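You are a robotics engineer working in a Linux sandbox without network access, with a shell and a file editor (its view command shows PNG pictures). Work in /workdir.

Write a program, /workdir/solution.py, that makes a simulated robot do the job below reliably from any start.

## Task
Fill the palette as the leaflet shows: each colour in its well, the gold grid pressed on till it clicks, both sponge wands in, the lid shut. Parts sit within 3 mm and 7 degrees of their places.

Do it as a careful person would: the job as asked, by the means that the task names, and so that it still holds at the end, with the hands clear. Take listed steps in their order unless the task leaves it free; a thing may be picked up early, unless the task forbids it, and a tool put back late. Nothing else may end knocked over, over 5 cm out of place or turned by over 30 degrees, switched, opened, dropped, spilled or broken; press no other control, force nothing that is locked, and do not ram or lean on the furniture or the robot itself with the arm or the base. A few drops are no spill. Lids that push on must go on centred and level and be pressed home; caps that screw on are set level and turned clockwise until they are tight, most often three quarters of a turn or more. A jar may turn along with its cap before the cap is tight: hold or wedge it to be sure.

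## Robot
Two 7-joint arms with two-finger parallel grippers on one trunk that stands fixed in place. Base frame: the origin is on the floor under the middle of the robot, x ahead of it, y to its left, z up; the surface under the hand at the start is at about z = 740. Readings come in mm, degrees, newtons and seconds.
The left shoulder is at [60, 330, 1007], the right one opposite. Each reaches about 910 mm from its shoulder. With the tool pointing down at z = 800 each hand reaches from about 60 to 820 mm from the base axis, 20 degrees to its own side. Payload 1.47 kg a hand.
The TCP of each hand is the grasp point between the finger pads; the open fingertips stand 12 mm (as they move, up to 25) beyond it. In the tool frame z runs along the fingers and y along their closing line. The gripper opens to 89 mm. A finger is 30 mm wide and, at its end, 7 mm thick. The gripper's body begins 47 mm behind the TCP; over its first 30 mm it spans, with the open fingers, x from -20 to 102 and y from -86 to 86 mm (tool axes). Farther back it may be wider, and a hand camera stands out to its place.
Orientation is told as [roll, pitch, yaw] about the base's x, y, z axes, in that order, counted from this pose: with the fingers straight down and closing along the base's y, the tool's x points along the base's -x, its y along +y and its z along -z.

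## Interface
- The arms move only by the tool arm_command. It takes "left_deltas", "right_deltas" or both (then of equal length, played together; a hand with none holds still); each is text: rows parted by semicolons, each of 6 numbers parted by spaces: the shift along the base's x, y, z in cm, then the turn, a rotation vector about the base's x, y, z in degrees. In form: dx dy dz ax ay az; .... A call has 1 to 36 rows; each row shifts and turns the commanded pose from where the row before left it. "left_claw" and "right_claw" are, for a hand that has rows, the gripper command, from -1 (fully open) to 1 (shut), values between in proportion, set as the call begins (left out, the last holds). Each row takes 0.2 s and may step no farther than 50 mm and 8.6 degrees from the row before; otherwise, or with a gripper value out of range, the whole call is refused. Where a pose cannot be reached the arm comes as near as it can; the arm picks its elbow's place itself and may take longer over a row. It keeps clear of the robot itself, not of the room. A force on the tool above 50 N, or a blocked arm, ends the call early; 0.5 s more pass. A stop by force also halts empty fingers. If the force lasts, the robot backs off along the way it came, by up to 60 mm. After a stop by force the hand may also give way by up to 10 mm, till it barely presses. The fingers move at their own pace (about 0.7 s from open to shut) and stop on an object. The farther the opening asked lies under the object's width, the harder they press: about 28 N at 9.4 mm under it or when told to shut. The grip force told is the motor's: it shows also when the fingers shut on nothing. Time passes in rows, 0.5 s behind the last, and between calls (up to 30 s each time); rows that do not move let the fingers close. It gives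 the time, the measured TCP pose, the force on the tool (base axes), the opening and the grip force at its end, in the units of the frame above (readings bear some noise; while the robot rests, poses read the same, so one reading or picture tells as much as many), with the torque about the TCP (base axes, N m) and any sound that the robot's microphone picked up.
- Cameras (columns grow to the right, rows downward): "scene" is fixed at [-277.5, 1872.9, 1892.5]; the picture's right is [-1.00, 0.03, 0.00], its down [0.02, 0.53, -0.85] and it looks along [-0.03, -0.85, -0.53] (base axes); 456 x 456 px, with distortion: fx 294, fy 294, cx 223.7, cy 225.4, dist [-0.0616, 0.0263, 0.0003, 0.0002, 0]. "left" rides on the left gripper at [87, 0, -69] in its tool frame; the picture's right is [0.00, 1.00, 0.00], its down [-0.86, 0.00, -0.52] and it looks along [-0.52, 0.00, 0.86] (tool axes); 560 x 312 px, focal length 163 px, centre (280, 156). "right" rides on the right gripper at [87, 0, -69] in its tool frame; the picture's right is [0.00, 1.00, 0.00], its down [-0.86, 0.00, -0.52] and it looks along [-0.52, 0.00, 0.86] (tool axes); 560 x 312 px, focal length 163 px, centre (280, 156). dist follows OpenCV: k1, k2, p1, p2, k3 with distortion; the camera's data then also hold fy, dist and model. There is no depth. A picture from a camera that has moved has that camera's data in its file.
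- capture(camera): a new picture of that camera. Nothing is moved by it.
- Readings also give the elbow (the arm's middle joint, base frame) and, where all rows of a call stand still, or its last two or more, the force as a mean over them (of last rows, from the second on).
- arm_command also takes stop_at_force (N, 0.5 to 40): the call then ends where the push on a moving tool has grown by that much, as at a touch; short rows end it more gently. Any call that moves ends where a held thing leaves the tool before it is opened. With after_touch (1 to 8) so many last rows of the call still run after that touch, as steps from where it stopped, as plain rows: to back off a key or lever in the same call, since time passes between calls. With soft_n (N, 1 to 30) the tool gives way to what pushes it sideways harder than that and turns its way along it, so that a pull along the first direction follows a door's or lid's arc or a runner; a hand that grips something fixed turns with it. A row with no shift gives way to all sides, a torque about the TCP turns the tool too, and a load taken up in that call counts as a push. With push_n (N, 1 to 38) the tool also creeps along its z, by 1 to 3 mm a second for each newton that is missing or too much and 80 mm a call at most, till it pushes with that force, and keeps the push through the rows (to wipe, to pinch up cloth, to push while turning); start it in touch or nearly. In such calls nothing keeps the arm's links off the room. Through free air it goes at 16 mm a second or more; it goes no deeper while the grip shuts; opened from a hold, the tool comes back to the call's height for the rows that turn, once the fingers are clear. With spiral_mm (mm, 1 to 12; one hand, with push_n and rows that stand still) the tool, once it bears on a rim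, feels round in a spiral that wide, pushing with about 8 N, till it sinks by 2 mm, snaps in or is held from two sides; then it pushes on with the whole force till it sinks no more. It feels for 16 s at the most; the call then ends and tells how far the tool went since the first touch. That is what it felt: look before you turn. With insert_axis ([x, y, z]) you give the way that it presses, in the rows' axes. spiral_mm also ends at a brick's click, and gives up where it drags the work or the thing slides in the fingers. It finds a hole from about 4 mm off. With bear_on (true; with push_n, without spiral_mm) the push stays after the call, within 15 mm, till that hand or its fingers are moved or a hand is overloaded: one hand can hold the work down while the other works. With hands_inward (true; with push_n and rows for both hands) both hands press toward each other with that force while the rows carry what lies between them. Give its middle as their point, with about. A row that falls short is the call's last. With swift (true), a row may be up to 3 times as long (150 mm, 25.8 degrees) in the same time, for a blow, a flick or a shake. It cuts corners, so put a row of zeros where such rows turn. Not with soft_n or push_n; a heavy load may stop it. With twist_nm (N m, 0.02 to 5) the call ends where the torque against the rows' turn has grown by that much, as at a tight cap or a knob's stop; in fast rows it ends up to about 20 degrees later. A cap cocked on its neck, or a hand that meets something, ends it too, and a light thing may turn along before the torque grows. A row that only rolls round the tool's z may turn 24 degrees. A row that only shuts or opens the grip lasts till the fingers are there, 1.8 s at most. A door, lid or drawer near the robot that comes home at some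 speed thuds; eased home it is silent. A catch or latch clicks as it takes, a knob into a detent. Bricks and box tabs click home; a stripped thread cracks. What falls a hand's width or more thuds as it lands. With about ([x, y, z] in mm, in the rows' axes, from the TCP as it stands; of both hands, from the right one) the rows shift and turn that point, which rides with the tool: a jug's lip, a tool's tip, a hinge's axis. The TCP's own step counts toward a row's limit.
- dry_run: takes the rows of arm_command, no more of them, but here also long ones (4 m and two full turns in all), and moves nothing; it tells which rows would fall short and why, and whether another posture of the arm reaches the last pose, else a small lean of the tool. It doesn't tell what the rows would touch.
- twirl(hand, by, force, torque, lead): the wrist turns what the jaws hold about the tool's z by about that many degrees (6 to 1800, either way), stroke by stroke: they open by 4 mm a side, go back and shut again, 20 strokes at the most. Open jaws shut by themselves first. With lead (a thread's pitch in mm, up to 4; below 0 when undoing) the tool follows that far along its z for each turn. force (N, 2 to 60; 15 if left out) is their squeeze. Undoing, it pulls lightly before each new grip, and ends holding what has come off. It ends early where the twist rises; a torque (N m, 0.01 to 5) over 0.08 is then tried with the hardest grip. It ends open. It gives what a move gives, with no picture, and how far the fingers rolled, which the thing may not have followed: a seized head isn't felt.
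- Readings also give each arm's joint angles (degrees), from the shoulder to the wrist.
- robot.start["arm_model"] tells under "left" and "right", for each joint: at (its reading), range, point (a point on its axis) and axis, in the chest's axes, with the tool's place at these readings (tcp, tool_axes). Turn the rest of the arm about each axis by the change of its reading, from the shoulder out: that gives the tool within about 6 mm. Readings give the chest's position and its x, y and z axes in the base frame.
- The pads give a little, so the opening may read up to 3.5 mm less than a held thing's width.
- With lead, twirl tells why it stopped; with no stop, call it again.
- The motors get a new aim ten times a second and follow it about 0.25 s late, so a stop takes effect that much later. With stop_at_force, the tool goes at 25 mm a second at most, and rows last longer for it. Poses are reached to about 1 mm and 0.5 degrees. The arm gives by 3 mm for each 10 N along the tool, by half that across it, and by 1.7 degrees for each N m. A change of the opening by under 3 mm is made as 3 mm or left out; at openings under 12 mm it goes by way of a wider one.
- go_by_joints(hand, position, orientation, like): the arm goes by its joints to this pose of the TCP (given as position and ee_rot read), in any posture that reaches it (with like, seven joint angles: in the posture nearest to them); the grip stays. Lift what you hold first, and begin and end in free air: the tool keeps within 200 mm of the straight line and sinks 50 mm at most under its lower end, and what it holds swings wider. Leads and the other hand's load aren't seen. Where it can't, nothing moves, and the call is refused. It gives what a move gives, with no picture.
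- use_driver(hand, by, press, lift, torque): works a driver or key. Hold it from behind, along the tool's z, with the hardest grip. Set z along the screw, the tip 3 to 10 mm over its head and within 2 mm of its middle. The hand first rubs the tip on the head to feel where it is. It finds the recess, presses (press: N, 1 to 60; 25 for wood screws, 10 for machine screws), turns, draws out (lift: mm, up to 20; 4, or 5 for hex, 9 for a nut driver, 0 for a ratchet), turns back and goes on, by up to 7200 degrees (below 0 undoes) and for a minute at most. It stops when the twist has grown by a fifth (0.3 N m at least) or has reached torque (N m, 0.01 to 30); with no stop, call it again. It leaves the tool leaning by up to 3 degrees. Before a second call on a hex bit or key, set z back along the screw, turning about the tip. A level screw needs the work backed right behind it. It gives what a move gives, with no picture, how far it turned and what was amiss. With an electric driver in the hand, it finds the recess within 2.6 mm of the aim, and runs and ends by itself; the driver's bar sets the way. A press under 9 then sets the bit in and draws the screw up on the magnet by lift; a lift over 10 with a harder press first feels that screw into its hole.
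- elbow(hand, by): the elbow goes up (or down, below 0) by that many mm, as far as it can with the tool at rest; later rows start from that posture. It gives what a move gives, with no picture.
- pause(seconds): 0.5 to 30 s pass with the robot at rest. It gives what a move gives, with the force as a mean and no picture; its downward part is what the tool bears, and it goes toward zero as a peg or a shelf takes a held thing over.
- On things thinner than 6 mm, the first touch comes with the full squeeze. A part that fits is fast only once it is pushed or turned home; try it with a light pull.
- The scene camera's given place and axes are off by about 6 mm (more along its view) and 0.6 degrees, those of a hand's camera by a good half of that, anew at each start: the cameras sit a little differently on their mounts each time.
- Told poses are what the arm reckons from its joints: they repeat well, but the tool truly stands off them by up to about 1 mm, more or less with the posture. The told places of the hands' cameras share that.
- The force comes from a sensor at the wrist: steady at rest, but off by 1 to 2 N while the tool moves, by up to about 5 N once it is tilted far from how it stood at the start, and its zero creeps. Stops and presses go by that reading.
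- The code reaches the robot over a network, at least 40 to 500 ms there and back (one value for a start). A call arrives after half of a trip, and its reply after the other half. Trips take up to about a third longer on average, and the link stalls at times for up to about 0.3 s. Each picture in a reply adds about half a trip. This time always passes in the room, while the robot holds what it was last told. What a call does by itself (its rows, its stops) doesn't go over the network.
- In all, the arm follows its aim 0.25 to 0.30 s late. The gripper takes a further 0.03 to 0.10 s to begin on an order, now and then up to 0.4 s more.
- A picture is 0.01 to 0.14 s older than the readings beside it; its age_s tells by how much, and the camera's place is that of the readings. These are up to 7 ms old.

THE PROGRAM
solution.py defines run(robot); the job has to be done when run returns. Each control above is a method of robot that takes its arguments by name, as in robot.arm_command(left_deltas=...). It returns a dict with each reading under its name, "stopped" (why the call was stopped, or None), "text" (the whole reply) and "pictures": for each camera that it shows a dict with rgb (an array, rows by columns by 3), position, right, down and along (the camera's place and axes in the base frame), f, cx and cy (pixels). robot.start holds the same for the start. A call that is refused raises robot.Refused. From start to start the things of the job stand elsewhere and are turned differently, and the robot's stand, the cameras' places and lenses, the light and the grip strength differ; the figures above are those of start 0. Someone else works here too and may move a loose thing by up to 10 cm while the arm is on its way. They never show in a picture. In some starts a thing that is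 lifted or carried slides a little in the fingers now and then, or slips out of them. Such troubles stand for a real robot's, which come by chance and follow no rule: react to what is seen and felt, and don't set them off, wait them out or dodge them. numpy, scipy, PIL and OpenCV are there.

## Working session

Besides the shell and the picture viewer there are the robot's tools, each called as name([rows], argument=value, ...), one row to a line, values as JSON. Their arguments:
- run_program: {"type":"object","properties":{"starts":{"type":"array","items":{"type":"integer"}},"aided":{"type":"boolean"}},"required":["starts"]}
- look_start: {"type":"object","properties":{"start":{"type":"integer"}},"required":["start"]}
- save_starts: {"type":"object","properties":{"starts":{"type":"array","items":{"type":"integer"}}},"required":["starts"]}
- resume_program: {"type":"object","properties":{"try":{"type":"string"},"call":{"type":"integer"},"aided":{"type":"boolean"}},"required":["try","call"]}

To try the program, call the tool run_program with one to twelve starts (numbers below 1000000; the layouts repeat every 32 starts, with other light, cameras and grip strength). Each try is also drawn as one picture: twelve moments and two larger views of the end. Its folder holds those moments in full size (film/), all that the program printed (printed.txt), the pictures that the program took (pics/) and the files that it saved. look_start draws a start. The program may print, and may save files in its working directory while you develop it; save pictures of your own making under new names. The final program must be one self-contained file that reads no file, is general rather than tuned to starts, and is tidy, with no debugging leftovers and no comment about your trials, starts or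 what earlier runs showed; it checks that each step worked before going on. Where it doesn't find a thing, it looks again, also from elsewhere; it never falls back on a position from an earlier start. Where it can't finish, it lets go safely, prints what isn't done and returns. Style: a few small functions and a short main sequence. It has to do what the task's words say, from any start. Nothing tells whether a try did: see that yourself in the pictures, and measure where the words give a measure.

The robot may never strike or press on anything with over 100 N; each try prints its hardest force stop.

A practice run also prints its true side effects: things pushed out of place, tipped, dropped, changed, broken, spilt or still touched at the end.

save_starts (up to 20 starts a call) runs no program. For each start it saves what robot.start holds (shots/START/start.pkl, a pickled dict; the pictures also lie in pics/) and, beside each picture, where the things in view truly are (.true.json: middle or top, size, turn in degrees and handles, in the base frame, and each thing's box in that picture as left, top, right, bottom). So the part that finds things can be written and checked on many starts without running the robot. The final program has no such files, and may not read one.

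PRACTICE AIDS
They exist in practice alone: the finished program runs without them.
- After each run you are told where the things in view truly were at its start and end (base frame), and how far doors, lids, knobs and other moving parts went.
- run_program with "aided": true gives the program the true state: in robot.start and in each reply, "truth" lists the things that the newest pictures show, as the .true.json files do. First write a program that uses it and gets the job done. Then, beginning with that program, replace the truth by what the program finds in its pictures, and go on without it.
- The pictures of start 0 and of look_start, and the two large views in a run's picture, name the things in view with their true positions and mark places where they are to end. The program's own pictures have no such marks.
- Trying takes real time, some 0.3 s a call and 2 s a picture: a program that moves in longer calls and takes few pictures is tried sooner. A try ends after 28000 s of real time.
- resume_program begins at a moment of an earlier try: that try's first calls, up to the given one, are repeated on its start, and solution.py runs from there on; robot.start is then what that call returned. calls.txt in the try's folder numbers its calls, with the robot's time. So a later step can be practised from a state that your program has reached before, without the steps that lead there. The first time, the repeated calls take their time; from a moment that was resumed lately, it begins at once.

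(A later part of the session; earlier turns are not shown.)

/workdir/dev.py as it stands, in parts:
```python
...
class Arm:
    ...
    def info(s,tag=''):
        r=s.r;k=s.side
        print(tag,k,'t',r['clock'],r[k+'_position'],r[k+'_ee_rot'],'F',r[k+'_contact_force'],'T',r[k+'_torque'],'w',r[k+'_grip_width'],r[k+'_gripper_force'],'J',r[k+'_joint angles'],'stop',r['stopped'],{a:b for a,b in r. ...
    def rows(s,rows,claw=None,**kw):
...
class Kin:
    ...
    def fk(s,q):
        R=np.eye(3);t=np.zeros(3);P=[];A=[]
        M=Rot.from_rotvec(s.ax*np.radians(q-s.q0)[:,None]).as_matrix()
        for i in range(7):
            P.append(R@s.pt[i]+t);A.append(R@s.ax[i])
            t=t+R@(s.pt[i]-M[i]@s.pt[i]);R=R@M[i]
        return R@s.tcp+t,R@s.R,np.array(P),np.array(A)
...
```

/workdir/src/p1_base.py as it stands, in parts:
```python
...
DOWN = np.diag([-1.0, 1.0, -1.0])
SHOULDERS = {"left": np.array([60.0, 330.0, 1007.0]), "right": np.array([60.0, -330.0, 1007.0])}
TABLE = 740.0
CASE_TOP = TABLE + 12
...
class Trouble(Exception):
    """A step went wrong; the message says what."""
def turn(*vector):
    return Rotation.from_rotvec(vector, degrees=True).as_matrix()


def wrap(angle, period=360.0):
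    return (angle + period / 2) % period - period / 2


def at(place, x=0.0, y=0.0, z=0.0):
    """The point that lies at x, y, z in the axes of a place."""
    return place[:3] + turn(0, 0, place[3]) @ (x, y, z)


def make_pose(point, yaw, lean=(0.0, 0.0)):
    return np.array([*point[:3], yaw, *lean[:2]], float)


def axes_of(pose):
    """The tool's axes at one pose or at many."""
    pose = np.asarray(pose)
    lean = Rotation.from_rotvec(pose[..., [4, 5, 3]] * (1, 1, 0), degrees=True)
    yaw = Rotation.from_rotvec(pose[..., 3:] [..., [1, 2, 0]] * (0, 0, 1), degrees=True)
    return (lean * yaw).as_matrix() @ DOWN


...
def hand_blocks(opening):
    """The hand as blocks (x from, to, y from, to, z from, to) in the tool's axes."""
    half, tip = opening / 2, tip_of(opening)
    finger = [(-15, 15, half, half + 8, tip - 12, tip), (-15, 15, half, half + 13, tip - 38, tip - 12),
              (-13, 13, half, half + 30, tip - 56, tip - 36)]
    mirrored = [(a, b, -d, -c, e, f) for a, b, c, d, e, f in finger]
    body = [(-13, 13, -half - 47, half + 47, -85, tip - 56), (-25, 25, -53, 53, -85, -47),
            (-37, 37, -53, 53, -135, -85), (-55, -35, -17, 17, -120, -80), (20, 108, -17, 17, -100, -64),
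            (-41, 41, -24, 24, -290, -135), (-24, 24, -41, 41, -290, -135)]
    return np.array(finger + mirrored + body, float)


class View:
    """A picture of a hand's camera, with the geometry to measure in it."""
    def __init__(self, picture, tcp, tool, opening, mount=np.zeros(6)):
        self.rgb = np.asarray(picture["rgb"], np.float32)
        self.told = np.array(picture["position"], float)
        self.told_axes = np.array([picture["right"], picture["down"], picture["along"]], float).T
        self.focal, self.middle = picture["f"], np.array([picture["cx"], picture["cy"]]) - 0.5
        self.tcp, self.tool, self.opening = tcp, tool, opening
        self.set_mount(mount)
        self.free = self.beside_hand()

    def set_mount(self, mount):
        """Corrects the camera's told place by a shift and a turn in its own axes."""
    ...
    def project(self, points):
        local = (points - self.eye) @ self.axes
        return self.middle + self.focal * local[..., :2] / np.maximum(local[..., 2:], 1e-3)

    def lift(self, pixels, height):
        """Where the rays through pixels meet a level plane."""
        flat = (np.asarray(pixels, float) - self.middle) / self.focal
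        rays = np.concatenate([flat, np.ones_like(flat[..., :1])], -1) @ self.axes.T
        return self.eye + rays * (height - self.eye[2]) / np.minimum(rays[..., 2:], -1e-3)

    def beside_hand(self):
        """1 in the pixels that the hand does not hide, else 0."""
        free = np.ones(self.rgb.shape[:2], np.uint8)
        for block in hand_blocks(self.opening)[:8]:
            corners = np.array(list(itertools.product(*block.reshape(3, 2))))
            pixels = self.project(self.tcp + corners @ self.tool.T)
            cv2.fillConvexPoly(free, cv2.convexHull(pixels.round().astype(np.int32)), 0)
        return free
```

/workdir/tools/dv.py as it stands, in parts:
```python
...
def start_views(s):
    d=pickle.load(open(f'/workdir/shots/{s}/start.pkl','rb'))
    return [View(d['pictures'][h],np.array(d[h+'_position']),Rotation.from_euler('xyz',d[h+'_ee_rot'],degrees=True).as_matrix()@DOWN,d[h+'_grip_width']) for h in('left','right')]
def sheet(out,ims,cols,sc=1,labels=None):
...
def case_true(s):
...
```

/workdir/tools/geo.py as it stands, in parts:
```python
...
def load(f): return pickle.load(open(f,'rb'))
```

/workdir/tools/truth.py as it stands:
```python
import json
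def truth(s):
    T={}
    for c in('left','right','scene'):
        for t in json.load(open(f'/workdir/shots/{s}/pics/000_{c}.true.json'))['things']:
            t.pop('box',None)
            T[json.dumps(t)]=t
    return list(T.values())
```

View /workdir/view/a.png

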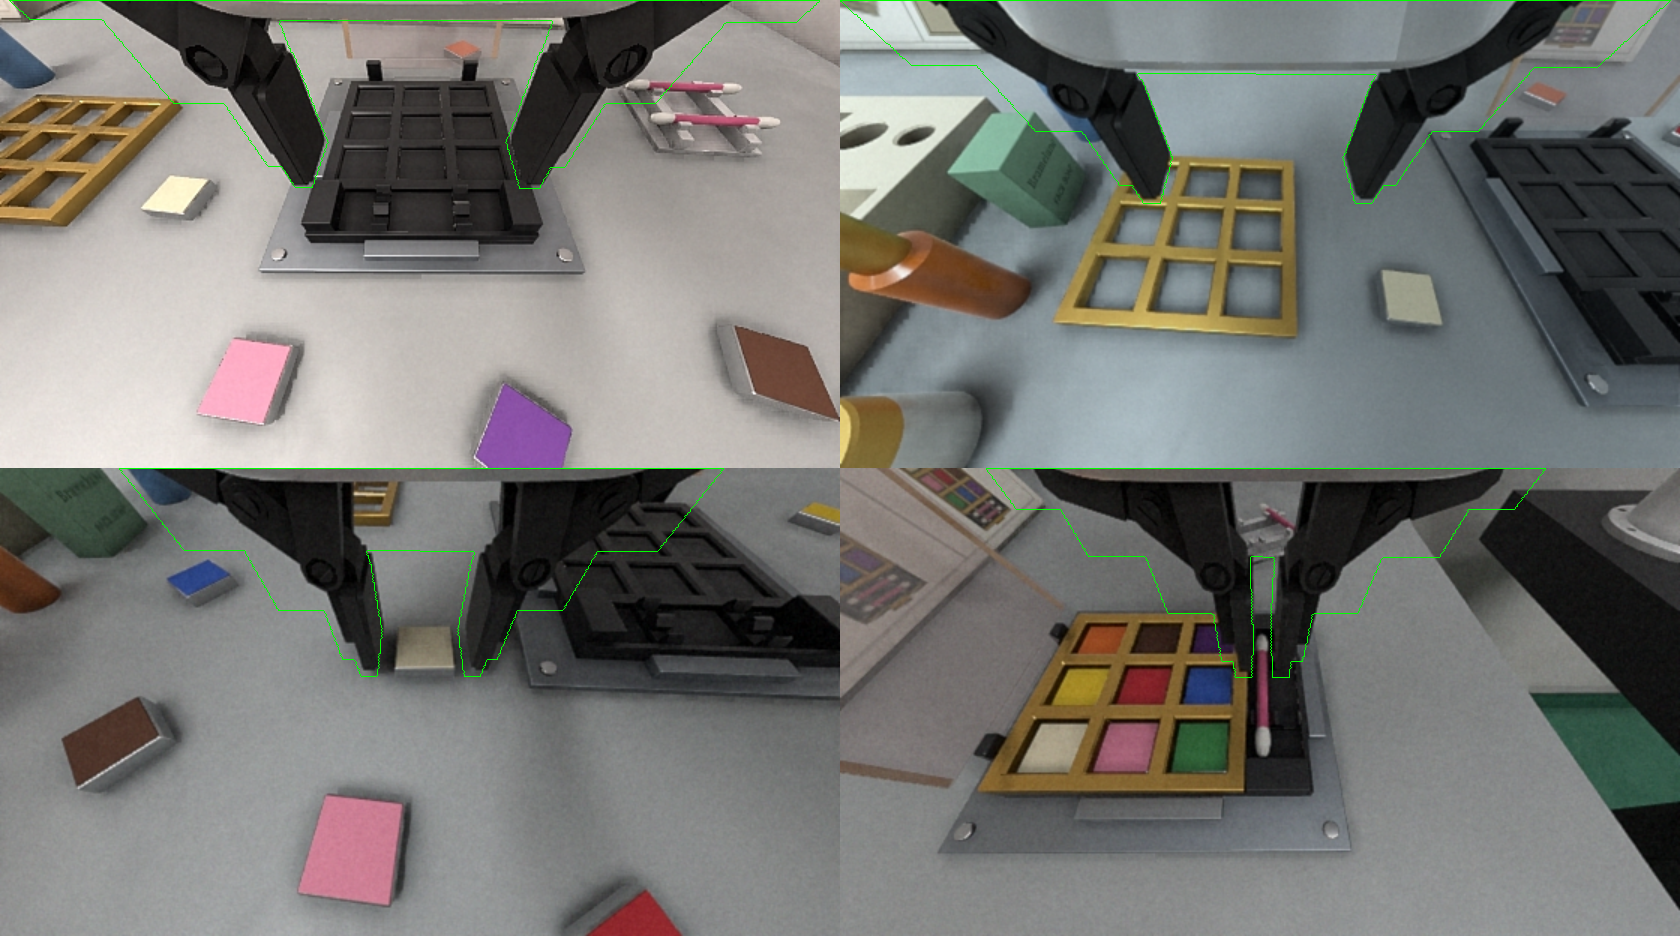

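```bash
cd /workdir; python - <<'E'
s=open('src/p1_base.py').read()
a=s.index("    finger = [("); b=s.index("    mirrored")
s=s[:a]+'''    finger = [(-15, 15, half, half + width, tip - back, tip - front)
              for width, front, back in ((8, 0, 12), (12, 12, 38), (19, 38, 54), (32, 54, 62), (46, 62, 105))]
'''+s[b:]
s=s.replace('''    body = [(-13, 13, -half - 47, half + 47, -85, tip - 56), (-25, 25, -53, 53, -85, -47),
            (-37, 37, -53, 53, -135, -85), (-55, -35, -17, 17, -120, -80), (20, 108, -17, 17, -100, -64),
            (-41, 41, -24, 24, -290, -135), (-24, 24, -41, 41, -290, -135)]''','''    body = [(-25, 25, -53, 53, -85, -47), (-37, 37, -53, 53, -135, -85), (-55, -35, -17, 17, -120, -80),
            (20, 108, -17, 17, -100, -64), (-41, 41, -24, 24, -290, -135), (-24, 24, -41, 41, -290, -135)]''')
s=s.replace("hand_blocks(self.opening)[:8]","hand_blocks(self.opening)[:11]")
s=s.replace("pose[..., 3:] [..., [1, 2, 0]]","pose[..., [4, 5, 3]]")
s=s.replace('''        self.free = self.beside_hand()
''','''        self.free = self.beside_hand()
        self.tone = np.log((self.rgb + 8) / (self.bench_colour() + 8))
''')
s+='''
    def bench_colour(self):
        """The colour of the bare bench: the commonest tint among the lighter pixels that show it."""
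        pixels = np.stack(np.mgrid[:self.rgb.shape[0]:3, :self.rgb.shape[1]:3][::-1], -1)
        spots = self.lift(pixels, TABLE)
        near = (self.free[::3, ::3] > 0) & (np.linalg.norm(spots - self.eye, axis=-1) < 2.2 * (self.eye[2] - TABLE) + 60)
        colours = self.rgb[::3, ::3][near]
        colours = colours[colours.sum(1) > 0.6 * np.percentile(colours.sum(1), 80)]
        logs = np.log(colours + 8)
        tints = logs - logs.mean(1, keepdims=True)
        apart = np.linalg.norm(tints - np.median(tints, 0), axis=1)
        return np.median(colours[apart <= np.median(apart)], 0)

    def sample(self, points):
        """The tones (log colour against the bench's) at a mesh of points, and which are in sight."""
        pixels = self.project(points).astype(np.float32)
        tones = cv2.remap(self.tone, pixels, None, cv2.INTER_LINEAR)
        seen = cv2.remap(self.free, pixels, None, cv2.INTER_NEAREST) > 0
        return tones, seen & ((points - self.eye) @ self.axes[:, 2] > 5)


def mesh(place, half_x, half_y, step):
    """Level points round a place, x along the rows' count and y along the columns'."""
    x, y = np.meshgrid(np.arange(-half_x, half_x + step / 2, step), np.arange(-half_y, half_y + step / 2, step),
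                       indexing="ij")
    return place[:3] + np.stack([x, y, 0 * x], -1) @ turn(0, 0, place[3]).T
'''
open('src/p1_base.py','w').write(s)
E
cat > src/p2_find.py <<'E'
def best_match(marks, points, pattern, yaws):
    """The place where a pattern (a function of x and y, above 0 inside) fits a map of marks best."""
    step = np.linalg.norm(points[1, 0] - points[0, 0])
    best = (-np.inf, None)
    for yaw in yaws:
        local = mesh(np.array([0, 0, 0, -yaw]), 132, 132, step)
        kernel = pattern(local[..., 0], local[..., 1]).astype(np.float32)
        fit = cv2.filter2D(marks.astype(np.float32), -1, kernel / np.abs(kernel).sum(), borderType=cv2.BORDER_CONSTANT)
        if fit.max() > best[0]:
            best = (fit.max(), np.array([*points[np.unravel_index(fit.argmax(), fit.shape)], yaw]))
    return best


def case_pattern(x, y):
    outside = np.maximum(np.abs(x + 16.5) - 77.5, np.abs(y) - 61)
    return (outside < 0) - 1.0 * ((outside > 6) & (outside < 34))


def spot_case(views):
    """Roughly where the black case's middle well is, or None."""
    points = mesh(np.array([540, 0, CASE_TOP, 0]), 360, 480, 3)
    dark, count = 0, 1e-6
    for view in views:
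        tones, seen = view.sample(points)
        dark, count = dark + seen * np.where(tones.mean(-1) < -0.65, 1, -1), count + seen
    fit, place = best_match(dark / count, points, case_pattern, range(-20, 21, 4))
    return place if fit > 0.6 else None
E
cat > /tmp/t.py <<'E'
import sys,time; sys.path.insert(0,'/workdir/tools')
from dv import *
for s in range(32):
    V=start_views(s);t=time.time()
    points = mesh(np.array([540, 0, CASE_TOP, 0]), 360, 480, 3)
    dark, count = 0, 1e-6
    for view in V:
        tones, seen = view.sample(points)
        dark, count = dark + seen * np.where(tones.mean(-1) < -0.65, 1, -1), count + seen
    fit, p = best_match(dark / count, points, case_pattern, range(-20, 21, 4))
    print(s,round(fit,2),p[:2]-case_true(s),p[3],V[0].bench_colour(),V[1].bench_colour(),V[0].tcp.round(),V[1].tcp.round(),round(time.time()-t,2))
E
python /tmp/t.py
```

```text
0 0.9 [-2.5  1. ] 0.0 [144. 149. 152.] [129. 135. 138.] [ 452.  101. 1030.] [ 410. -295. 1040.] 0.07
1 0.94 [ 2.5 -3. ] 0.0 [139. 150. 153.] [130. 129. 126.] [ 461.   46. 1009.] [ 382. -375. 1079.] 0.06
2 0.95 [-2.5  4. ] 0.0 [149. 144. 141.] [159. 159. 156.] [ 390.   40. 1060.] [ 378. -267. 1061.] 0.06
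3 0.93 [ 2.5 -2. ] 0.0 [129. 133. 137.] [135. 137. 142.] [ 443.  134. 1064.] [ 430. -263. 1002.] 0.07
4 0.94 [2.5 0. ] 0.0 [131. 145. 158.] [143. 146. 153.] [ 389.   40. 1088.] [ 428. -312. 1006.] 0.06
5 0.95 [ 0.5 -2. ] 0.0 [143. 153. 165.] [151. 150. 158.] [459.  62. 999.] [ 391. -247. 1054.] 0.07
6 0.92 [-4.5  4. ] 0.0 [143. 157. 162.] [180. 175. 170.] [436. 154. 994.] [ 480. -234. 1010.] 0.07
7 0.89 [-1.5  2. ] 0.0 [159. 160. 159.] [157. 148. 143.] [ 388.   50. 1064.] [ 429. -438. 1053.] 0.07
8 0.92 [-7.5  1. ] 0.0 [168. 171. 177.] [157. 158. 164.] [455.  87. 978.] [ 384. -259.  980.] 0.07
9 0.92 [ 3.5 -2. ] 4.0 [146. 145. 142.] [157. 150. 143.] [ 376.  110. 1064.] [ 344. -187. 1007.] 0.07
10 0.97 [-1.5  0. ] 0.0 [146. 150. 151.] [142. 142. 142.] [ 463.    8. 1076.] [ 279. -370. 1039.] 0.07
11 0.91 [ 2.5 -2. ] 0.0 [141. 144. 144.] [149. 149. 143.] [ 388.   47. 1052.] [ 451. -408. 1010.] 0.07
12 0.92 [-0.5  0. ] 0.0 [157. 163. 166.] [141. 143. 146.] [ 390.   38. 1048.] [ 503. -392. 1071.] 0.07
13 0.95 [ 1.5 -2. ] 0.0 [151. 147. 141.] [140. 141. 139.] [ 455.   90. 1027.] [ 415. -335. 1032.] 0.07
14 0.93 [4.5 1. ] 0.0 [176. 173. 181.] [172. 176. 184.] [ 420.  194. 1059.] [ 427. -177. 1022.] 0.07
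15 0.98 [2.5 4. ] 0.0 [141. 142. 143.] [142. 137. 134.] [452.  98. 990.] [ 441. -372. 1055.] 0.06
16 0.94 [ 4.5 -2. ] 0.0 [149. 144. 139.] [183. 179. 177.] [ 436.  155. 1022.] [ 425. -183. 1042.] 0.06
17 0.92 [-3.5  3. ] 0.0 [116. 119. 120.] [119. 126. 128.] [461.  37. 991.] [ 419. -348. 1010.] 0.07
18 0.96 [-1.5  1. ] 0.0 [141. 144. 147.] [159. 158. 159.] [463. -11. 987.] [ 376. -379. 1067.] 0.07
19 0.97 [-1.5  1. ] 0.0 [138. 134. 127.] [150. 146. 139.] [458.  62. 983.] [ 378. -268. 1073.] 0.07
20 0.92 [-0.5  0. ] 0.0 [166. 161. 157.] [114. 115. 114.] [ 435.  157. 1050.] [ 440. -302. 1044.] 0.07
21 0.97 [-1.5  4. ] 0.0 [167. 166. 168.] [206. 201. 196.] [ 526.   12. 1052.] [ 398. -385. 1088.] 0.07
22 0.97 [-1.5  1. ] 0.0 [157. 165. 169.] [146. 152. 155.] [ 457.   75. 1039.] [ 478. -239.  985.] 0.06
23 0.88 [-2.5 -3. ] 0.0 [161. 156. 143.] [156. 159. 161.] [ 481.   95. 1086.] [ 510. -393.  990.] 0.07
24 0.92 [4.5 1. ] 0.0 [129. 135. 138.] [129. 136. 143.] [ 451.  102. 1008.] [ 451. -286. 1001.] 0.07
25 0.93 [-0.5 -3. ] 0.0 [139. 139. 131.] [152.  144.5 132. ] [ 463.   -9. 1018.] [ 455. -451.  985.] 0.07
26 0.93 [-5.5 -2. ] 0.0 [139. 146. 156.] [137. 142. 151.] [445. 130. 980.] [ 427. -179. 1042.] 0.07
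27 0.94 [4.5 1. ] 0.0 [149. 151. 147.] [164. 159. 155.] [454.  89. 980.] [ 497. -357. 1085.] 0.07
28 0.97 [-2.5  0. ] 0.0 [125. 128. 131.] [152. 160. 165.] [ 389.   45. 1082.] [ 437. -306.  999.] 0.07
29 0.96 [-3.5 -2. ] 0.0 [150. 147. 149.] [149. 151. 151.] [ 378.  100. 1069.] [ 409. -217. 1041.] 0.07
30 0.94 [-1.5 -2. ] 0.0 [147. 143. 144.] [153. 149. 150.] [ 448.  116. 1031.] [ 475. -245. 1008.] 0.1
31 0.91 [0.5 1. ] 0.0 [145. 143. 142.] [154. 154. 154.] [ 441.  140. 1001.] [ 399. -234. 1048.] 0.08
```

```bash
cd /workdir; python - <<'E'
import pickle,numpy as np
from dev import *
d=pickle.load(open('shots/1/start.pkl','rb'))
K=Kin(d,'right'); t,R,P,A=K.fk(K.q0)
print((P-t)@R); print(P[0],P[1],K.lim); print(np.linalg.norm(P[3]-P[1]),np.linalg.norm(P[5]-P[3]))
import glob,json
from tools.truth import truth
import sys; sys.path.insert(0,'tools')
from dv import case_true
for s in range(32):
    L=[t for t in truth(s) if 'leaflet' in t['name']]
    O=case_true(s)
    print(s,[((np.array(t['centre'][:2])-O).tolist(),t['yaw']) for t in L], end='; ')
print(L)
E
cat runs/013_start1/pics/$(ls runs/013_start1/pics | grep json | head -1) | head -c 600
```

```text
[[ 3.2227156e+02  4.5193800e+01  7.1031580e+01]
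 [ 3.2227156e+02  4.5193800e+01  7.1031580e+01]
 [ 4.1940500e+02  2.0204020e+02 -1.5661350e+02]
 [ 3.7627421e+02  1.8925385e+02 -1.8382472e+02]
 [ 6.5498900e+01  3.8584180e+01 -2.4677295e+02]
 [ 6.5498900e+01  3.8584180e+01 -2.4677295e+02]
 [-2.4940000e-02  1.5540000e-02 -1.4980087e+02]]
[  60.1 -330.  1007.1] [  60.1 -330.  1007.1] [[-175.  175.]
 [-116.  118.]
 [-175.  175.]
 [  -3.  181.]
 [-175.  175.]
 [ -95.  178.]
 [-175.  175.]]
297.69237477637876 351.0618464031659
0 []; 1 []; 2 []; 3 []; 4 []; 5 []; 6 []; 7 []; 8 []; 9 []; 10 []; 11 []; 12 []; 13 []; 14 []; 15 []; 16 []; 17 []; 18 []; 19 []; 20 []; 21 []; 22 []; 23 []; 24 []; 25 []; 26 []; 27 []; 28 []; 29 []; 30 []; 31 []; []
{"position": [543.8, -201.8, 867.4], "right": [-0.7053, 0.709, -0.0017], "down": [0.6048, 0.603, 0.5203], "along": [0.3698, 0.366, -0.854], "f": 162.6, "cx": 280.0, "cy": 156.0, "age_s": 0.048}
```

```bash
cd /workdir; cat > src/p3_move.py <<'E'
def posture(side, poses):
    """With the elbow up: how far the arm is stretched, and how far its last joint is from its end."""
    tool = axes_of(poses)
    fingers = tool[..., 2]
    wrist = poses[..., :3] - 247 * fingers - SHOULDERS[side]
    forearm = wrist
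    for _ in range(3):
        offset = unit(forearm - fingers * dot(forearm, fingers))
        offset = offset * np.sign(dot(offset, wrist))
        line = wrist - 76 * offset
        span = np.linalg.norm(line, axis=-1, keepdims=True)
        bend = np.arccos(np.clip((span ** 2 + 351 ** 2 - 298 ** 2) / (702 * span), -1, 1)) + 0.22
        up = unit(np.array([0, 0, 1]) - line * line[..., 2:] / span ** 2)
        forearm = np.cos(bend) * line / span - np.sin(bend) * up
    return span[..., 0], np.degrees(np.arccos(np.clip(-dot(tool[..., 0], offset)[..., 0], -1, 1)))


def within_reach(side, poses):
    span, slack = posture(side, np.asarray(poses))
    return bool(np.all((span < 640) & (span > 190) & (slack > 12)))


def usable_yaw(side, point, yaw):
    """The same yaw, counted so that the last joint is inside its range."""
    x, y = point[:2] - SHOULDERS[side][:2]
    middle = np.degrees(np.arctan2(y, x)) + (180 if side == "left" else -180)
    return middle + wrap(yaw - middle)


def between(start, goal, stride=40.0):
    """Poses from behind the start to the goal, each a short row from the last."""
    change = goal - start
    count = max(np.linalg.norm(change[:3]) / stride, (abs(change[3]) + np.linalg.norm(change[4:])) / 8, 1)
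    return np.linspace(start, goal, int(np.ceil(count)) + 1)[1:]


def along(poses, stride=40.0):
    return np.concatenate([between(a, b, stride) for a, b in zip(poses, poses[1:])])


def block(place, x, y, z, axes=None):
    """A box as (middle, axes, half sizes), from its spans in the axes of a place."""
    axes = turn(0, 0, place[3]) @ (np.eye(3) if axes is None else axes)
    spans = np.array([x, y, z], float)
    return place[:3] + axes @ spans.mean(1), axes, np.ptp(spans, axis=1) / 2


def gaps(poses, parts, boxes):
    """The least gap at each pose between the hand's blocks and the boxes, by separating axes."""
    poses = np.atleast_2d(poses)
    middles, frames, halves = (np.array(column) for column in zip(*boxes))
    tool = axes_of(poses)
    ours, theirs = np.broadcast_arrays(tool.swapaxes(1, 2)[:, None], frames.swapaxes(1, 2)[None])
    crossed = unit(np.cross(ours[:, :, :, None], theirs[:, :, None]).reshape(*ours.shape[:2], 9, 3) + 1e-9)
    lines = np.concatenate([ours, theirs, crossed], 2)
    in_tool = lines @ tool[:, None]
    spans = parts.reshape(-1, 3, 2)
    apart = in_tool @ spans.mean(2).T + lines @ (poses[:, None, :3] - middles)[..., None]
    widths = np.abs(in_tool) @ np.ptp(spans, axis=2).T / 2 + np.abs(lines @ frames) @ halves[..., None]
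    return (np.abs(apart) - widths).max(2).min((1, 2))


class Hand:
    """One arm with its gripper and camera."""

    def __init__(self, robot, side):
        self.robot, self.side, self.reply = robot, side, robot.start
        self.mount = np.zeros(6)
        self.load = []
        self.aim = self.pose()

    def read(self, name):
        return np.array(self.reply[f"{self.side}_{name}"], float)

    def opening(self):
        return float(self.read("grip_width"))

    def tool(self):
        return Rotation.from_euler("xyz", self.read("ee_rot"), degrees=True).as_matrix() @ DOWN

    def pose(self):
        """The measured pose, its yaw counted on through whole turns as the last joint tells."""
        point, tool = self.read("position"), self.tool()
        sideways = np.cross((0, 0, -1), tool[:, 2])
        lean = unit(sideways + 1e-12) * np.degrees(np.arcsin(np.linalg.norm(sideways)))
        level = turn(*-lean) @ tool
        guess = usable_yaw(self.side, point, 0)
        x, y = point[:2] - SHOULDERS[self.side][:2]
        guess = np.degrees(np.arctan2(y, x)) + (1 if self.side == "left" else -1) * (180 + self.read("joint angles")[6])
        return make_pose(point, guess + wrap(np.degrees(np.arctan2(-level[0, 1], level[1, 1])) - guess), lean)

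    def parts(self, opening=None):
        return np.array([*hand_blocks(self.opening() if opening is None else opening), *self.load])

    def rows(self, poses):
        poses = np.array([self.aim, *poses])
        axes = axes_of(poses)
        turns = Rotation.from_matrix(axes[1:] @ axes[:-1].swapaxes(1, 2)).as_rotvec(degrees=True)
        rows = np.hstack([np.diff(poses[:, :3], axis=0) / 10, turns])
        return {f"{self.side}_deltas": "; ".join(" ".join(f"{value:.4f}" for value in row) for row in rows)}

    def play(self, poses, opening=None, **options):
        """One call of the arm. Tells whether it was stopped."""
        if opening is not None:
            options[f"{self.side}_claw"] = float(np.clip(1 - opening / 44.5, -1, 1))
        self.reply = self.robot.arm_command(**self.rows(poses), **options)
        miss = self.pose() - poses[-1]
        arrived = not self.reply["stopped"] and np.abs(miss).max() < 2.5
        self.aim = poses[-1] + 0.25 * miss if arrived else self.pose()
        return bool(self.reply["stopped"])

    def follow(self, goals, opening=None, stride=40.0):
        """Goes through the goals in straight lines, and on again where the arm fell short."""
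        poses = list(along([self.aim, *goals], stride))
        setbacks = 0
        while poses:
            part, poses = poses[:34], poses[34:]
            if self.play([*part, part[-1]], opening):
                raise Trouble(f"the {self.side} hand was stopped on its way")
            if np.abs(self.aim - part[-1]).max() > 2.5:
                setbacks += 1
                if setbacks > 3:
                    raise Trouble(f"the {self.side} hand fell short of a pose")
                nearest = np.argmin([np.linalg.norm(pose - self.aim) for pose in part])
                self.raise_elbow()
                poses = [*between(self.aim, part[nearest], stride), *part[nearest + 1:], *poses]

    def shift(self, x=0.0, y=0.0, z=0.0, stride=25.0):
        self.follow([self.aim + (x, y, z, 0, 0, 0)], stride=stride)

    def touch(self, goal, force=3.0):
        """Creeps toward the goal. Tells whether something was touched first."""
        return self.play(between(self.aim, goal, max(1.5, np.linalg.norm((goal - self.aim)[:3]) / 35)),
                         stop_at_force=force)

    def grip(self, opening):
        self.play([self.aim] * 3, opening)
        return self.opening()

    def raise_elbow(self):
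        self.reply = self.robot.elbow(hand=self.side, by=200)
        self.aim = self.pose()

    def elbow_is_askew(self):
        """Whether the elbow has wandered out of the upright plane through shoulder and wrist."""
        wrist = self.read("position") - 247 * self.tool()[:, 2] - SHOULDERS[self.side]
        return abs(unit(np.cross(wrist, (0, 0, 1))) @ (self.read("elbow") - SHOULDERS[self.side])) > 50

    def can_follow(self, goals):
        """Asks the robot whether the arm would get through these goals."""
        poses = along([self.aim, *goals])
        skip = -(-len(poses) // 36)
        answer = self.robot.dry_run(**self.rows(poses[::-skip][::-1]))
        return not any("fall short" in key for key in answer)

    def view_of(self, reply):
        return View(reply["pictures"][self.side], self.read("position"), self.tool(), self.opening(), self.mount)

    def look(self):
        return self.view_of(self.robot.capture(camera=self.side))
E
python - <<'E'
s=open('src/p1_base.py').read()
s=s.replace('''def wrap(''','''def dot(first, second):
    return (first * second).sum(-1, keepdims=True)


def unit(vectors):
    return vectors / np.linalg.norm(vectors, axis=-1, keepdims=True)


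def wrap(''')
open('src/p1_base.py','w').write(s)
s=open('src/p3_move.py').read()
s=s.replace("        guess = usable_yaw(self.side, point, 0)\n","")
open('src/p3_move.py','w').write(s)
E
cat > src/p4_bench.py <<'E'
HINGE = (65.5, 0.0, 10.0)
LID_LENGTH = 166.0
LID_OPEN = 112.0


class Bench:
    """What is known of the things on the bench, and the ways between them."""

    def __init__(self, case):
        self.case = case
        self.lid = LID_OPEN
        self.leaflet = 204.0
        self.pans = {}
        self.grid = None
        self.wands = []

    def boxes(self, but=None):
        """Everything that a hand keeps clear of."""
        case = self.case
        hinge = np.array([*at(case, *HINGE), case[3]])
        foot = np.array([*at(case, self.leaflet, 0, -12), case[3]])
        boxes = [block(case, (-109, 84), (-85, 85), (-12, -6)), block(case, (-100, 68), (-67, 67), (-12, 8)),
                 block(hinge, (-LID_LENGTH, 4), (-62, 62), (-2, 3), turn(0, self.lid, 0)),
                 block(foot, (0, 100), (-330, 330), (0, 320), turn(0, 27, 0)),
                 block(case, (-215, 115), (345, 560), (-12, 82)),
                 block(case, (-400, 500), (-500, -415), (-12, 900))]
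        boxes += [block(pan, (-14, 14), (-14, 14), (-8, 0)) for pan in self.pans.values() if pan is not but]
        boxes += [block(wand, (-45, 45), (-16, 16), (-18, 2)) for wand in self.wands if wand is not but]
        if self.grid is not None and self.grid is not but:
            boxes.append(block(self.grid, (-61, 61), (-61, 61), (-8, 0)))
        return boxes

    def detours(self, start, goal):
        """Ways from a pose to another, the shortest first: straight, round the case's front, over the lid."""
        spots = [start[:3], goal[:3]] + [at(self.case, x, y) for x in (-130, -40, 110) for y in (-190, 0, 190)]
        ways = [[goal]]
        for height in (max(start[2], goal[2]), TABLE + 140, TABLE + 235):
            ends = [make_pose([*pose[:2], max(height, pose[2])], pose[3], pose[4:]) for pose in (start, goal)]
            ways.append([*ends, goal])
            for spot in spots:
                first, last = (make_pose([*spot[:2], height], pose[3], pose[4:]) for pose in (start, goal))
                ways += [[ends[0], *middle, ends[1], goal] for middle in ([first], [last], [first, last])]
        return sorted(ways, key=lambda way: sum(np.linalg.norm(step[:3]) + abs(step[3]) + 10 * step.any()
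                                                for step in np.diff([start, *way], axis=0)))

    def ways(self, hand, goal, opening=None):
        """The ways to a pose that keep clear of things and within the arm's reach."""
        boxes = self.boxes()
        parts = np.vstack([hand.parts(), hand.parts(opening)])
        margin = min(14.0, gaps([hand.aim, goal], parts, boxes).min() - 1.5)
        lead_in = 0 if within_reach(hand.side, hand.aim) else 12
        for way in self.detours(hand.aim, goal):
            poses = along([hand.aim, *way], 15)
            if within_reach(hand.side, poses[min(lead_in, len(poses) - 1):]) and gaps(poses, parts, boxes).min() > margin:
                yield way

    def travel(self, hand, goal, opening=None):
        goal = make_pose(goal, usable_yaw(hand.side, goal, goal[3]), goal[4:])
        way = next(self.ways(hand, goal, opening), None)
        if way is None:
            raise Trouble(f"no clear way for the {hand.side} hand")
        hand.follow(way, opening, 30.0 if hand.load else 45.0)
        if hand.elbow_is_askew():
            hand.raise_elbow()

    def pose(self, x, y, height, yaw, lean=(0.0, 0.0)):
        """A pose given in the case's axes, at a height over the bench."""
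        return make_pose([*at(self.case, x, y)[:2], TABLE + height], self.case[3] + yaw, lean)

    def park(self, hand):
        side = 520.0 if hand.side == "left" else self.case[1] - 280
        self.travel(hand, make_pose((340, side, TABLE + 290), 70 if hand.side == "left" else -60))


TOURS = {
    "right": [(-90, -20, 210, -260), (40, -100, 220, -180), (-110, -60, 170, -100), (-20, -190, 200, -20),
              (-130, 0, 110, -10, (0, 15)), (0, 0, 90, 0)],
    "left": [(-110, 190, 200, 20), (20, 170, 220, 180), (-90, 180, 150, 100), (-20, 170, 120, 10)],
}
E
cat > tools/rec.py <<'E'
"""dev proxy: logs every call, pickles replies for offline replay"""
import pickle,time,numpy as np
class Rec:
    def __init__(s,robot,name='log.pkl'):
        s._r=robot; s.start=robot.start; s.Refused=robot.Refused; s.f=open(name,'wb'); s.n=0; s.t=open('trace.txt','w')
        pickle.dump(('start',{},robot.start),s.f)
    def __getattr__(s,k):
        def call(**a):
            r=getattr(s._r,k)(**a); s.n+=1
            pickle.dump((k,a,r),s.f); s.f.flush()
            h=a.get('hand') or a.get('camera') or ('left' if 'left_deltas' in a else 'right')
            if h+'_position' in r:
                n=len(a.get(h+'_deltas','').split(';'))
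                print(s.n,k,h,n,{x:(round(y,2) if isinstance(y,float) else y) for x,y in a.items() if 'deltas' not in x and x not in('hand','camera')},r['clock'],r[h+'_position'],r[h+'_ee_rot'],'F',r[h+'_contact_force'],'w',r[h+'_grip_width'],'J',[round(v) for v in r[h+'_joint angles']],'E',[round(v) for v in r[h+'_elbow']],(r['stopped'] or '')[:90],r.get('heard',''),file=s.t,flush=True)
            else: print(s.n,k,h,r.get('text','')[:200].replace('\n',' '),file=s.t,flush=True)
            return r
        return call
def load(f):
    out=[]
    with open(f,'rb') as h:
        while True:
            try: out.append(pickle.load(h))
            except EOFError: return out
E
cat > solution.py <<'E'
import sys; sys.path[:0]=['/workdir','/workdir/tools']
from core import *
from rec import Rec
def run(robot):
    robot=Rec(robot)
    L,R=Hand(robot,'left'),Hand(robot,'right')
    b=Bench(spot_case([h.view_of(robot.start) for h in (L,R)]))
    b.park(L)
    for h in (R,L):
        for t in TOURS[h.side]:
            b.travel(h,b.pose(*t)); h.look()
        b.park(h)
    print(R.can_follow([R.aim+[10,0,0,0,0,0]]),R.can_follow([R.aim+[600,0,0,0,0,0]]))
E
python tools/dv.py; cat > /tmp/t.py <<'E'
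import sys,time; sys.path.insert(0,'/workdir/tools')
from dv import *
class F: pass
for s in range(32):
    r=F(); r.start=pickle.load(open(f'shots/{s}/start.pkl','rb'))
    L,R=Hand(r,'left'),Hand(r,'right')
    b=Bench(spot_case([h.view_of(r.start) for h in (L,R)]))
    out=[]
    for h in (R,L):
        sp,sl=posture(h.side,h.aim); out.append((round(h.aim[3]),int(sl),int(h.read('joint angles')[6])))
        for t in TOURS[h.side]:
            g=b.pose(*t); g[3]=usable_yaw(h.side,g,g[3]); t0=time.time()
            w=next(b.ways(h,g),None); out.append(len(w) if w else None); h.aim=g
    print(s,out)
E
python /tmp/t.py
```

```text
0 [(-360, 5, 163), 1, 1, 1, 1, 1, 1, (0, 30, -149), 1, 1, 1, 1]
1 [(-360, 7, 149), 1, 1, 1, 1, 1, 1, (0, 35, -144), 1, 1, 1, 1]
2 [(-360, 11, 156), 1, 1, 1, 1, 1, 1, (0, 41, -139), 1, 1, 1, 1]
3 [(0, 10, -167), 1, 1, 1, 1, 1, 1, (0, 27, -148), 1, 1, 1, 1]
4 [(0, 2, -162), 1, 1, 1, 1, 1, 1, (0, 41, -139), 1, 1, 1, 1]
5 [(0, 13, -163), 1, 1, 1, 1, 1, 1, (0, 34, -145), 1, 1, 1, 1]
6 [(0, 12, -161), 1, 1, 1, 1, 1, 1, (0, 25, -151), 1, 1, 1, 1]
7 [(-360, 16, 146), 1, 1, 1, 1, 1, 1, (0, 40, -140), 1, 1, 1, 1]
8 [(-360, 12, 147), None, 1, 1, 1, 1, 1, (0, 31, -148), 1, 1, 1, 1]
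9 [(0, 26, -155), 1, 1, 1, 1, 1, 1, (0, 34, -138), 1, 1, 1, 1]
10 [(-360, 10, 138), 1, 1, 1, 1, 1, 1, (0, 38, -140), 1, 1, 1, 1]
11 [(-360, 11, 153), 1, 1, 1, 1, 1, 1, (0, 40, -140), 1, 1, 1, 1]
12 [(-360, 8, 151), 1, 1, 1, 1, 1, 1, (0, 41, -138), 1, 1, 1, 1]
13 [(-360, 0, 154), 1, 1, 1, 1, 1, 1, (0, 31, -148), 1, 1, 1, 1]
14 [(0, 22, -152), 1, 1, 1, 1, 1, 1, (0, 20, -138), 1, 1, 1, 1]
15 [(-360, 6, 150), 1, 1, 1, 1, 1, 1, (0, 30, -149), 1, 1, 1, 1]
16 [(0, 21, -153), 1, 1, 1, 1, 1, 1, (0, 24, -143), 1, 1, 1, 1]
17 [(-360, 2, 157), 1, 1, 1, 1, 1, 1, (0, 36, -143), 1, 1, 1, 1]
18 [(-360, 8, 148), 1, 1, 1, 1, 1, 1, (0, 40, -137), 1, 1, 1, 1]
19 [(-360, 10, 158), 1, 1, 1, 1, 1, 1, (0, 33, -146), 1, 1, 1, 1]
20 [(-360, 4, 158), 1, 1, 1, 1, 1, 1, (0, 24, -152), 1, 1, 1, 1]
21 [(-360, 9, 149), 1, 1, 1, 1, 1, 1, (0, 34, -140), 1, 1, 1, 1]
22 [(0, 12, -162), 1, 1, 1, 1, 1, 1, (0, 32, -147), 1, 1, 1, 1]
23 [(-360, 7, 153), 1, 1, 1, 1, 1, 1, (0, 29, -150), 1, 1, 1, 1]
24 [(-360, 6, 159), 1, 1, 1, 1, 1, 1, (0, 30, -150), 1, 1, 1, 1]
25 [(-360, 17, 149), 1, 1, 1, 1, 1, 1, (0, 40, -138), 1, 1, 1, 1]
26 [(0, 22, -152), 1, 1, 1, 1, 1, 1, (0, 27, -150), 1, 1, 1, 1]
27 [(-360, 3, 154), 1, 1, 1, 1, 1, 1, (0, 31, -148), 1, 1, 1, 1]
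28 [(-360, 3, 155), 1, 1, 1, 1, 1, 1, (0, 40, -140), 1, 1, 1, 1]
29 [(0, 18, -159), 1, 1, 1, 1, 1, 1, (0, 35, -140), 1, 1, 1, 1]
30 [(0, 11, -162), 1, 1, 1, 1, 1, 1, (0, 29, -150), 1, 1, 1, 1]
31 [(0, 15, -162), 1, 1, 1, 1, 1, 1, (0, 26, -151), 1, 1, 1, 1]
```

```bash
cd /workdir; python - <<'E'
s=open('src/p3_move.py').read()
a=s.index("    return span[..., 0], np.deg"); b=s.index("def between")
s=s[:a]+'''    roll = np.degrees(np.arctan2(dot(np.cross(tool[..., 0], offset), fingers), dot(tool[..., 0], offset)))[..., 0]
    guess = poses[..., 3] - middle_yaw(side, poses)
    return span[..., 0], 180 - np.abs(guess + wrap(roll - guess))


def within_reach(side, poses, least_slack=12.0):
    span, slack = posture(side, np.asarray(poses))
    return bool(np.all((span < 640) & (span > 190) & (slack > least_slack)))


def middle_yaw(side, points):
    """The yaw at which the last joint is in the middle of its range."""
    away = points[..., :2] - SHOULDERS[side][:2]
    return np.degrees(np.arctan2(away[..., 1], away[..., 0])) + (180 if side == "left" else -180)


def for_arm(side, pose):
    """The same pose, its yaw counted so that the last joint is inside its range."""
    middle = middle_yaw(side, pose)
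    return make_pose(pose, middle + wrap(pose[3] - middle), pose[4:])


'''+s[b:]
s=s.replace('''        x, y = point[:2] - SHOULDERS[self.side][:2]
        guess = np.degrees(np.arctan2(y, x)) + (1 if self.side == "left" else -1) * (180 + self.read("joint angles")[6])
''','''        guess = middle_yaw(self.side, point) + (1 if self.side == "left" else -1) * self.read("joint angles")[6]
''')
open('src/p3_move.py','w').write(s)
s=open('src/p4_bench.py').read()
s=s.replace("        lead_in = 0 if within_reach(hand.side, hand.aim) else 12\n","        slack = min(12.0, posture(hand.side, hand.aim)[1] - 2)\n")
s=s.replace("within_reach(hand.side, poses[min(lead_in, len(poses) - 1):])","within_reach(hand.side, poses, slack)")
s=s.replace('''        goal = make_pose(goal, usable_yaw(hand.side, goal, goal[3]), goal[4:])
        way = next(self.ways(hand, goal, opening), None)''','''        way = next(self.ways(hand, for_arm(hand.side, goal), opening), None)''')
open('src/p4_bench.py','w').write(s)
E
sed -i 's/g=b.pose(\*t); g\[3\]=usable_yaw(h.side,g,g\[3\])/g=for_arm(h.side,b.pose(*t))/' /tmp/t.py; python /tmp/t.py | grep -c None
```

```text
0
```

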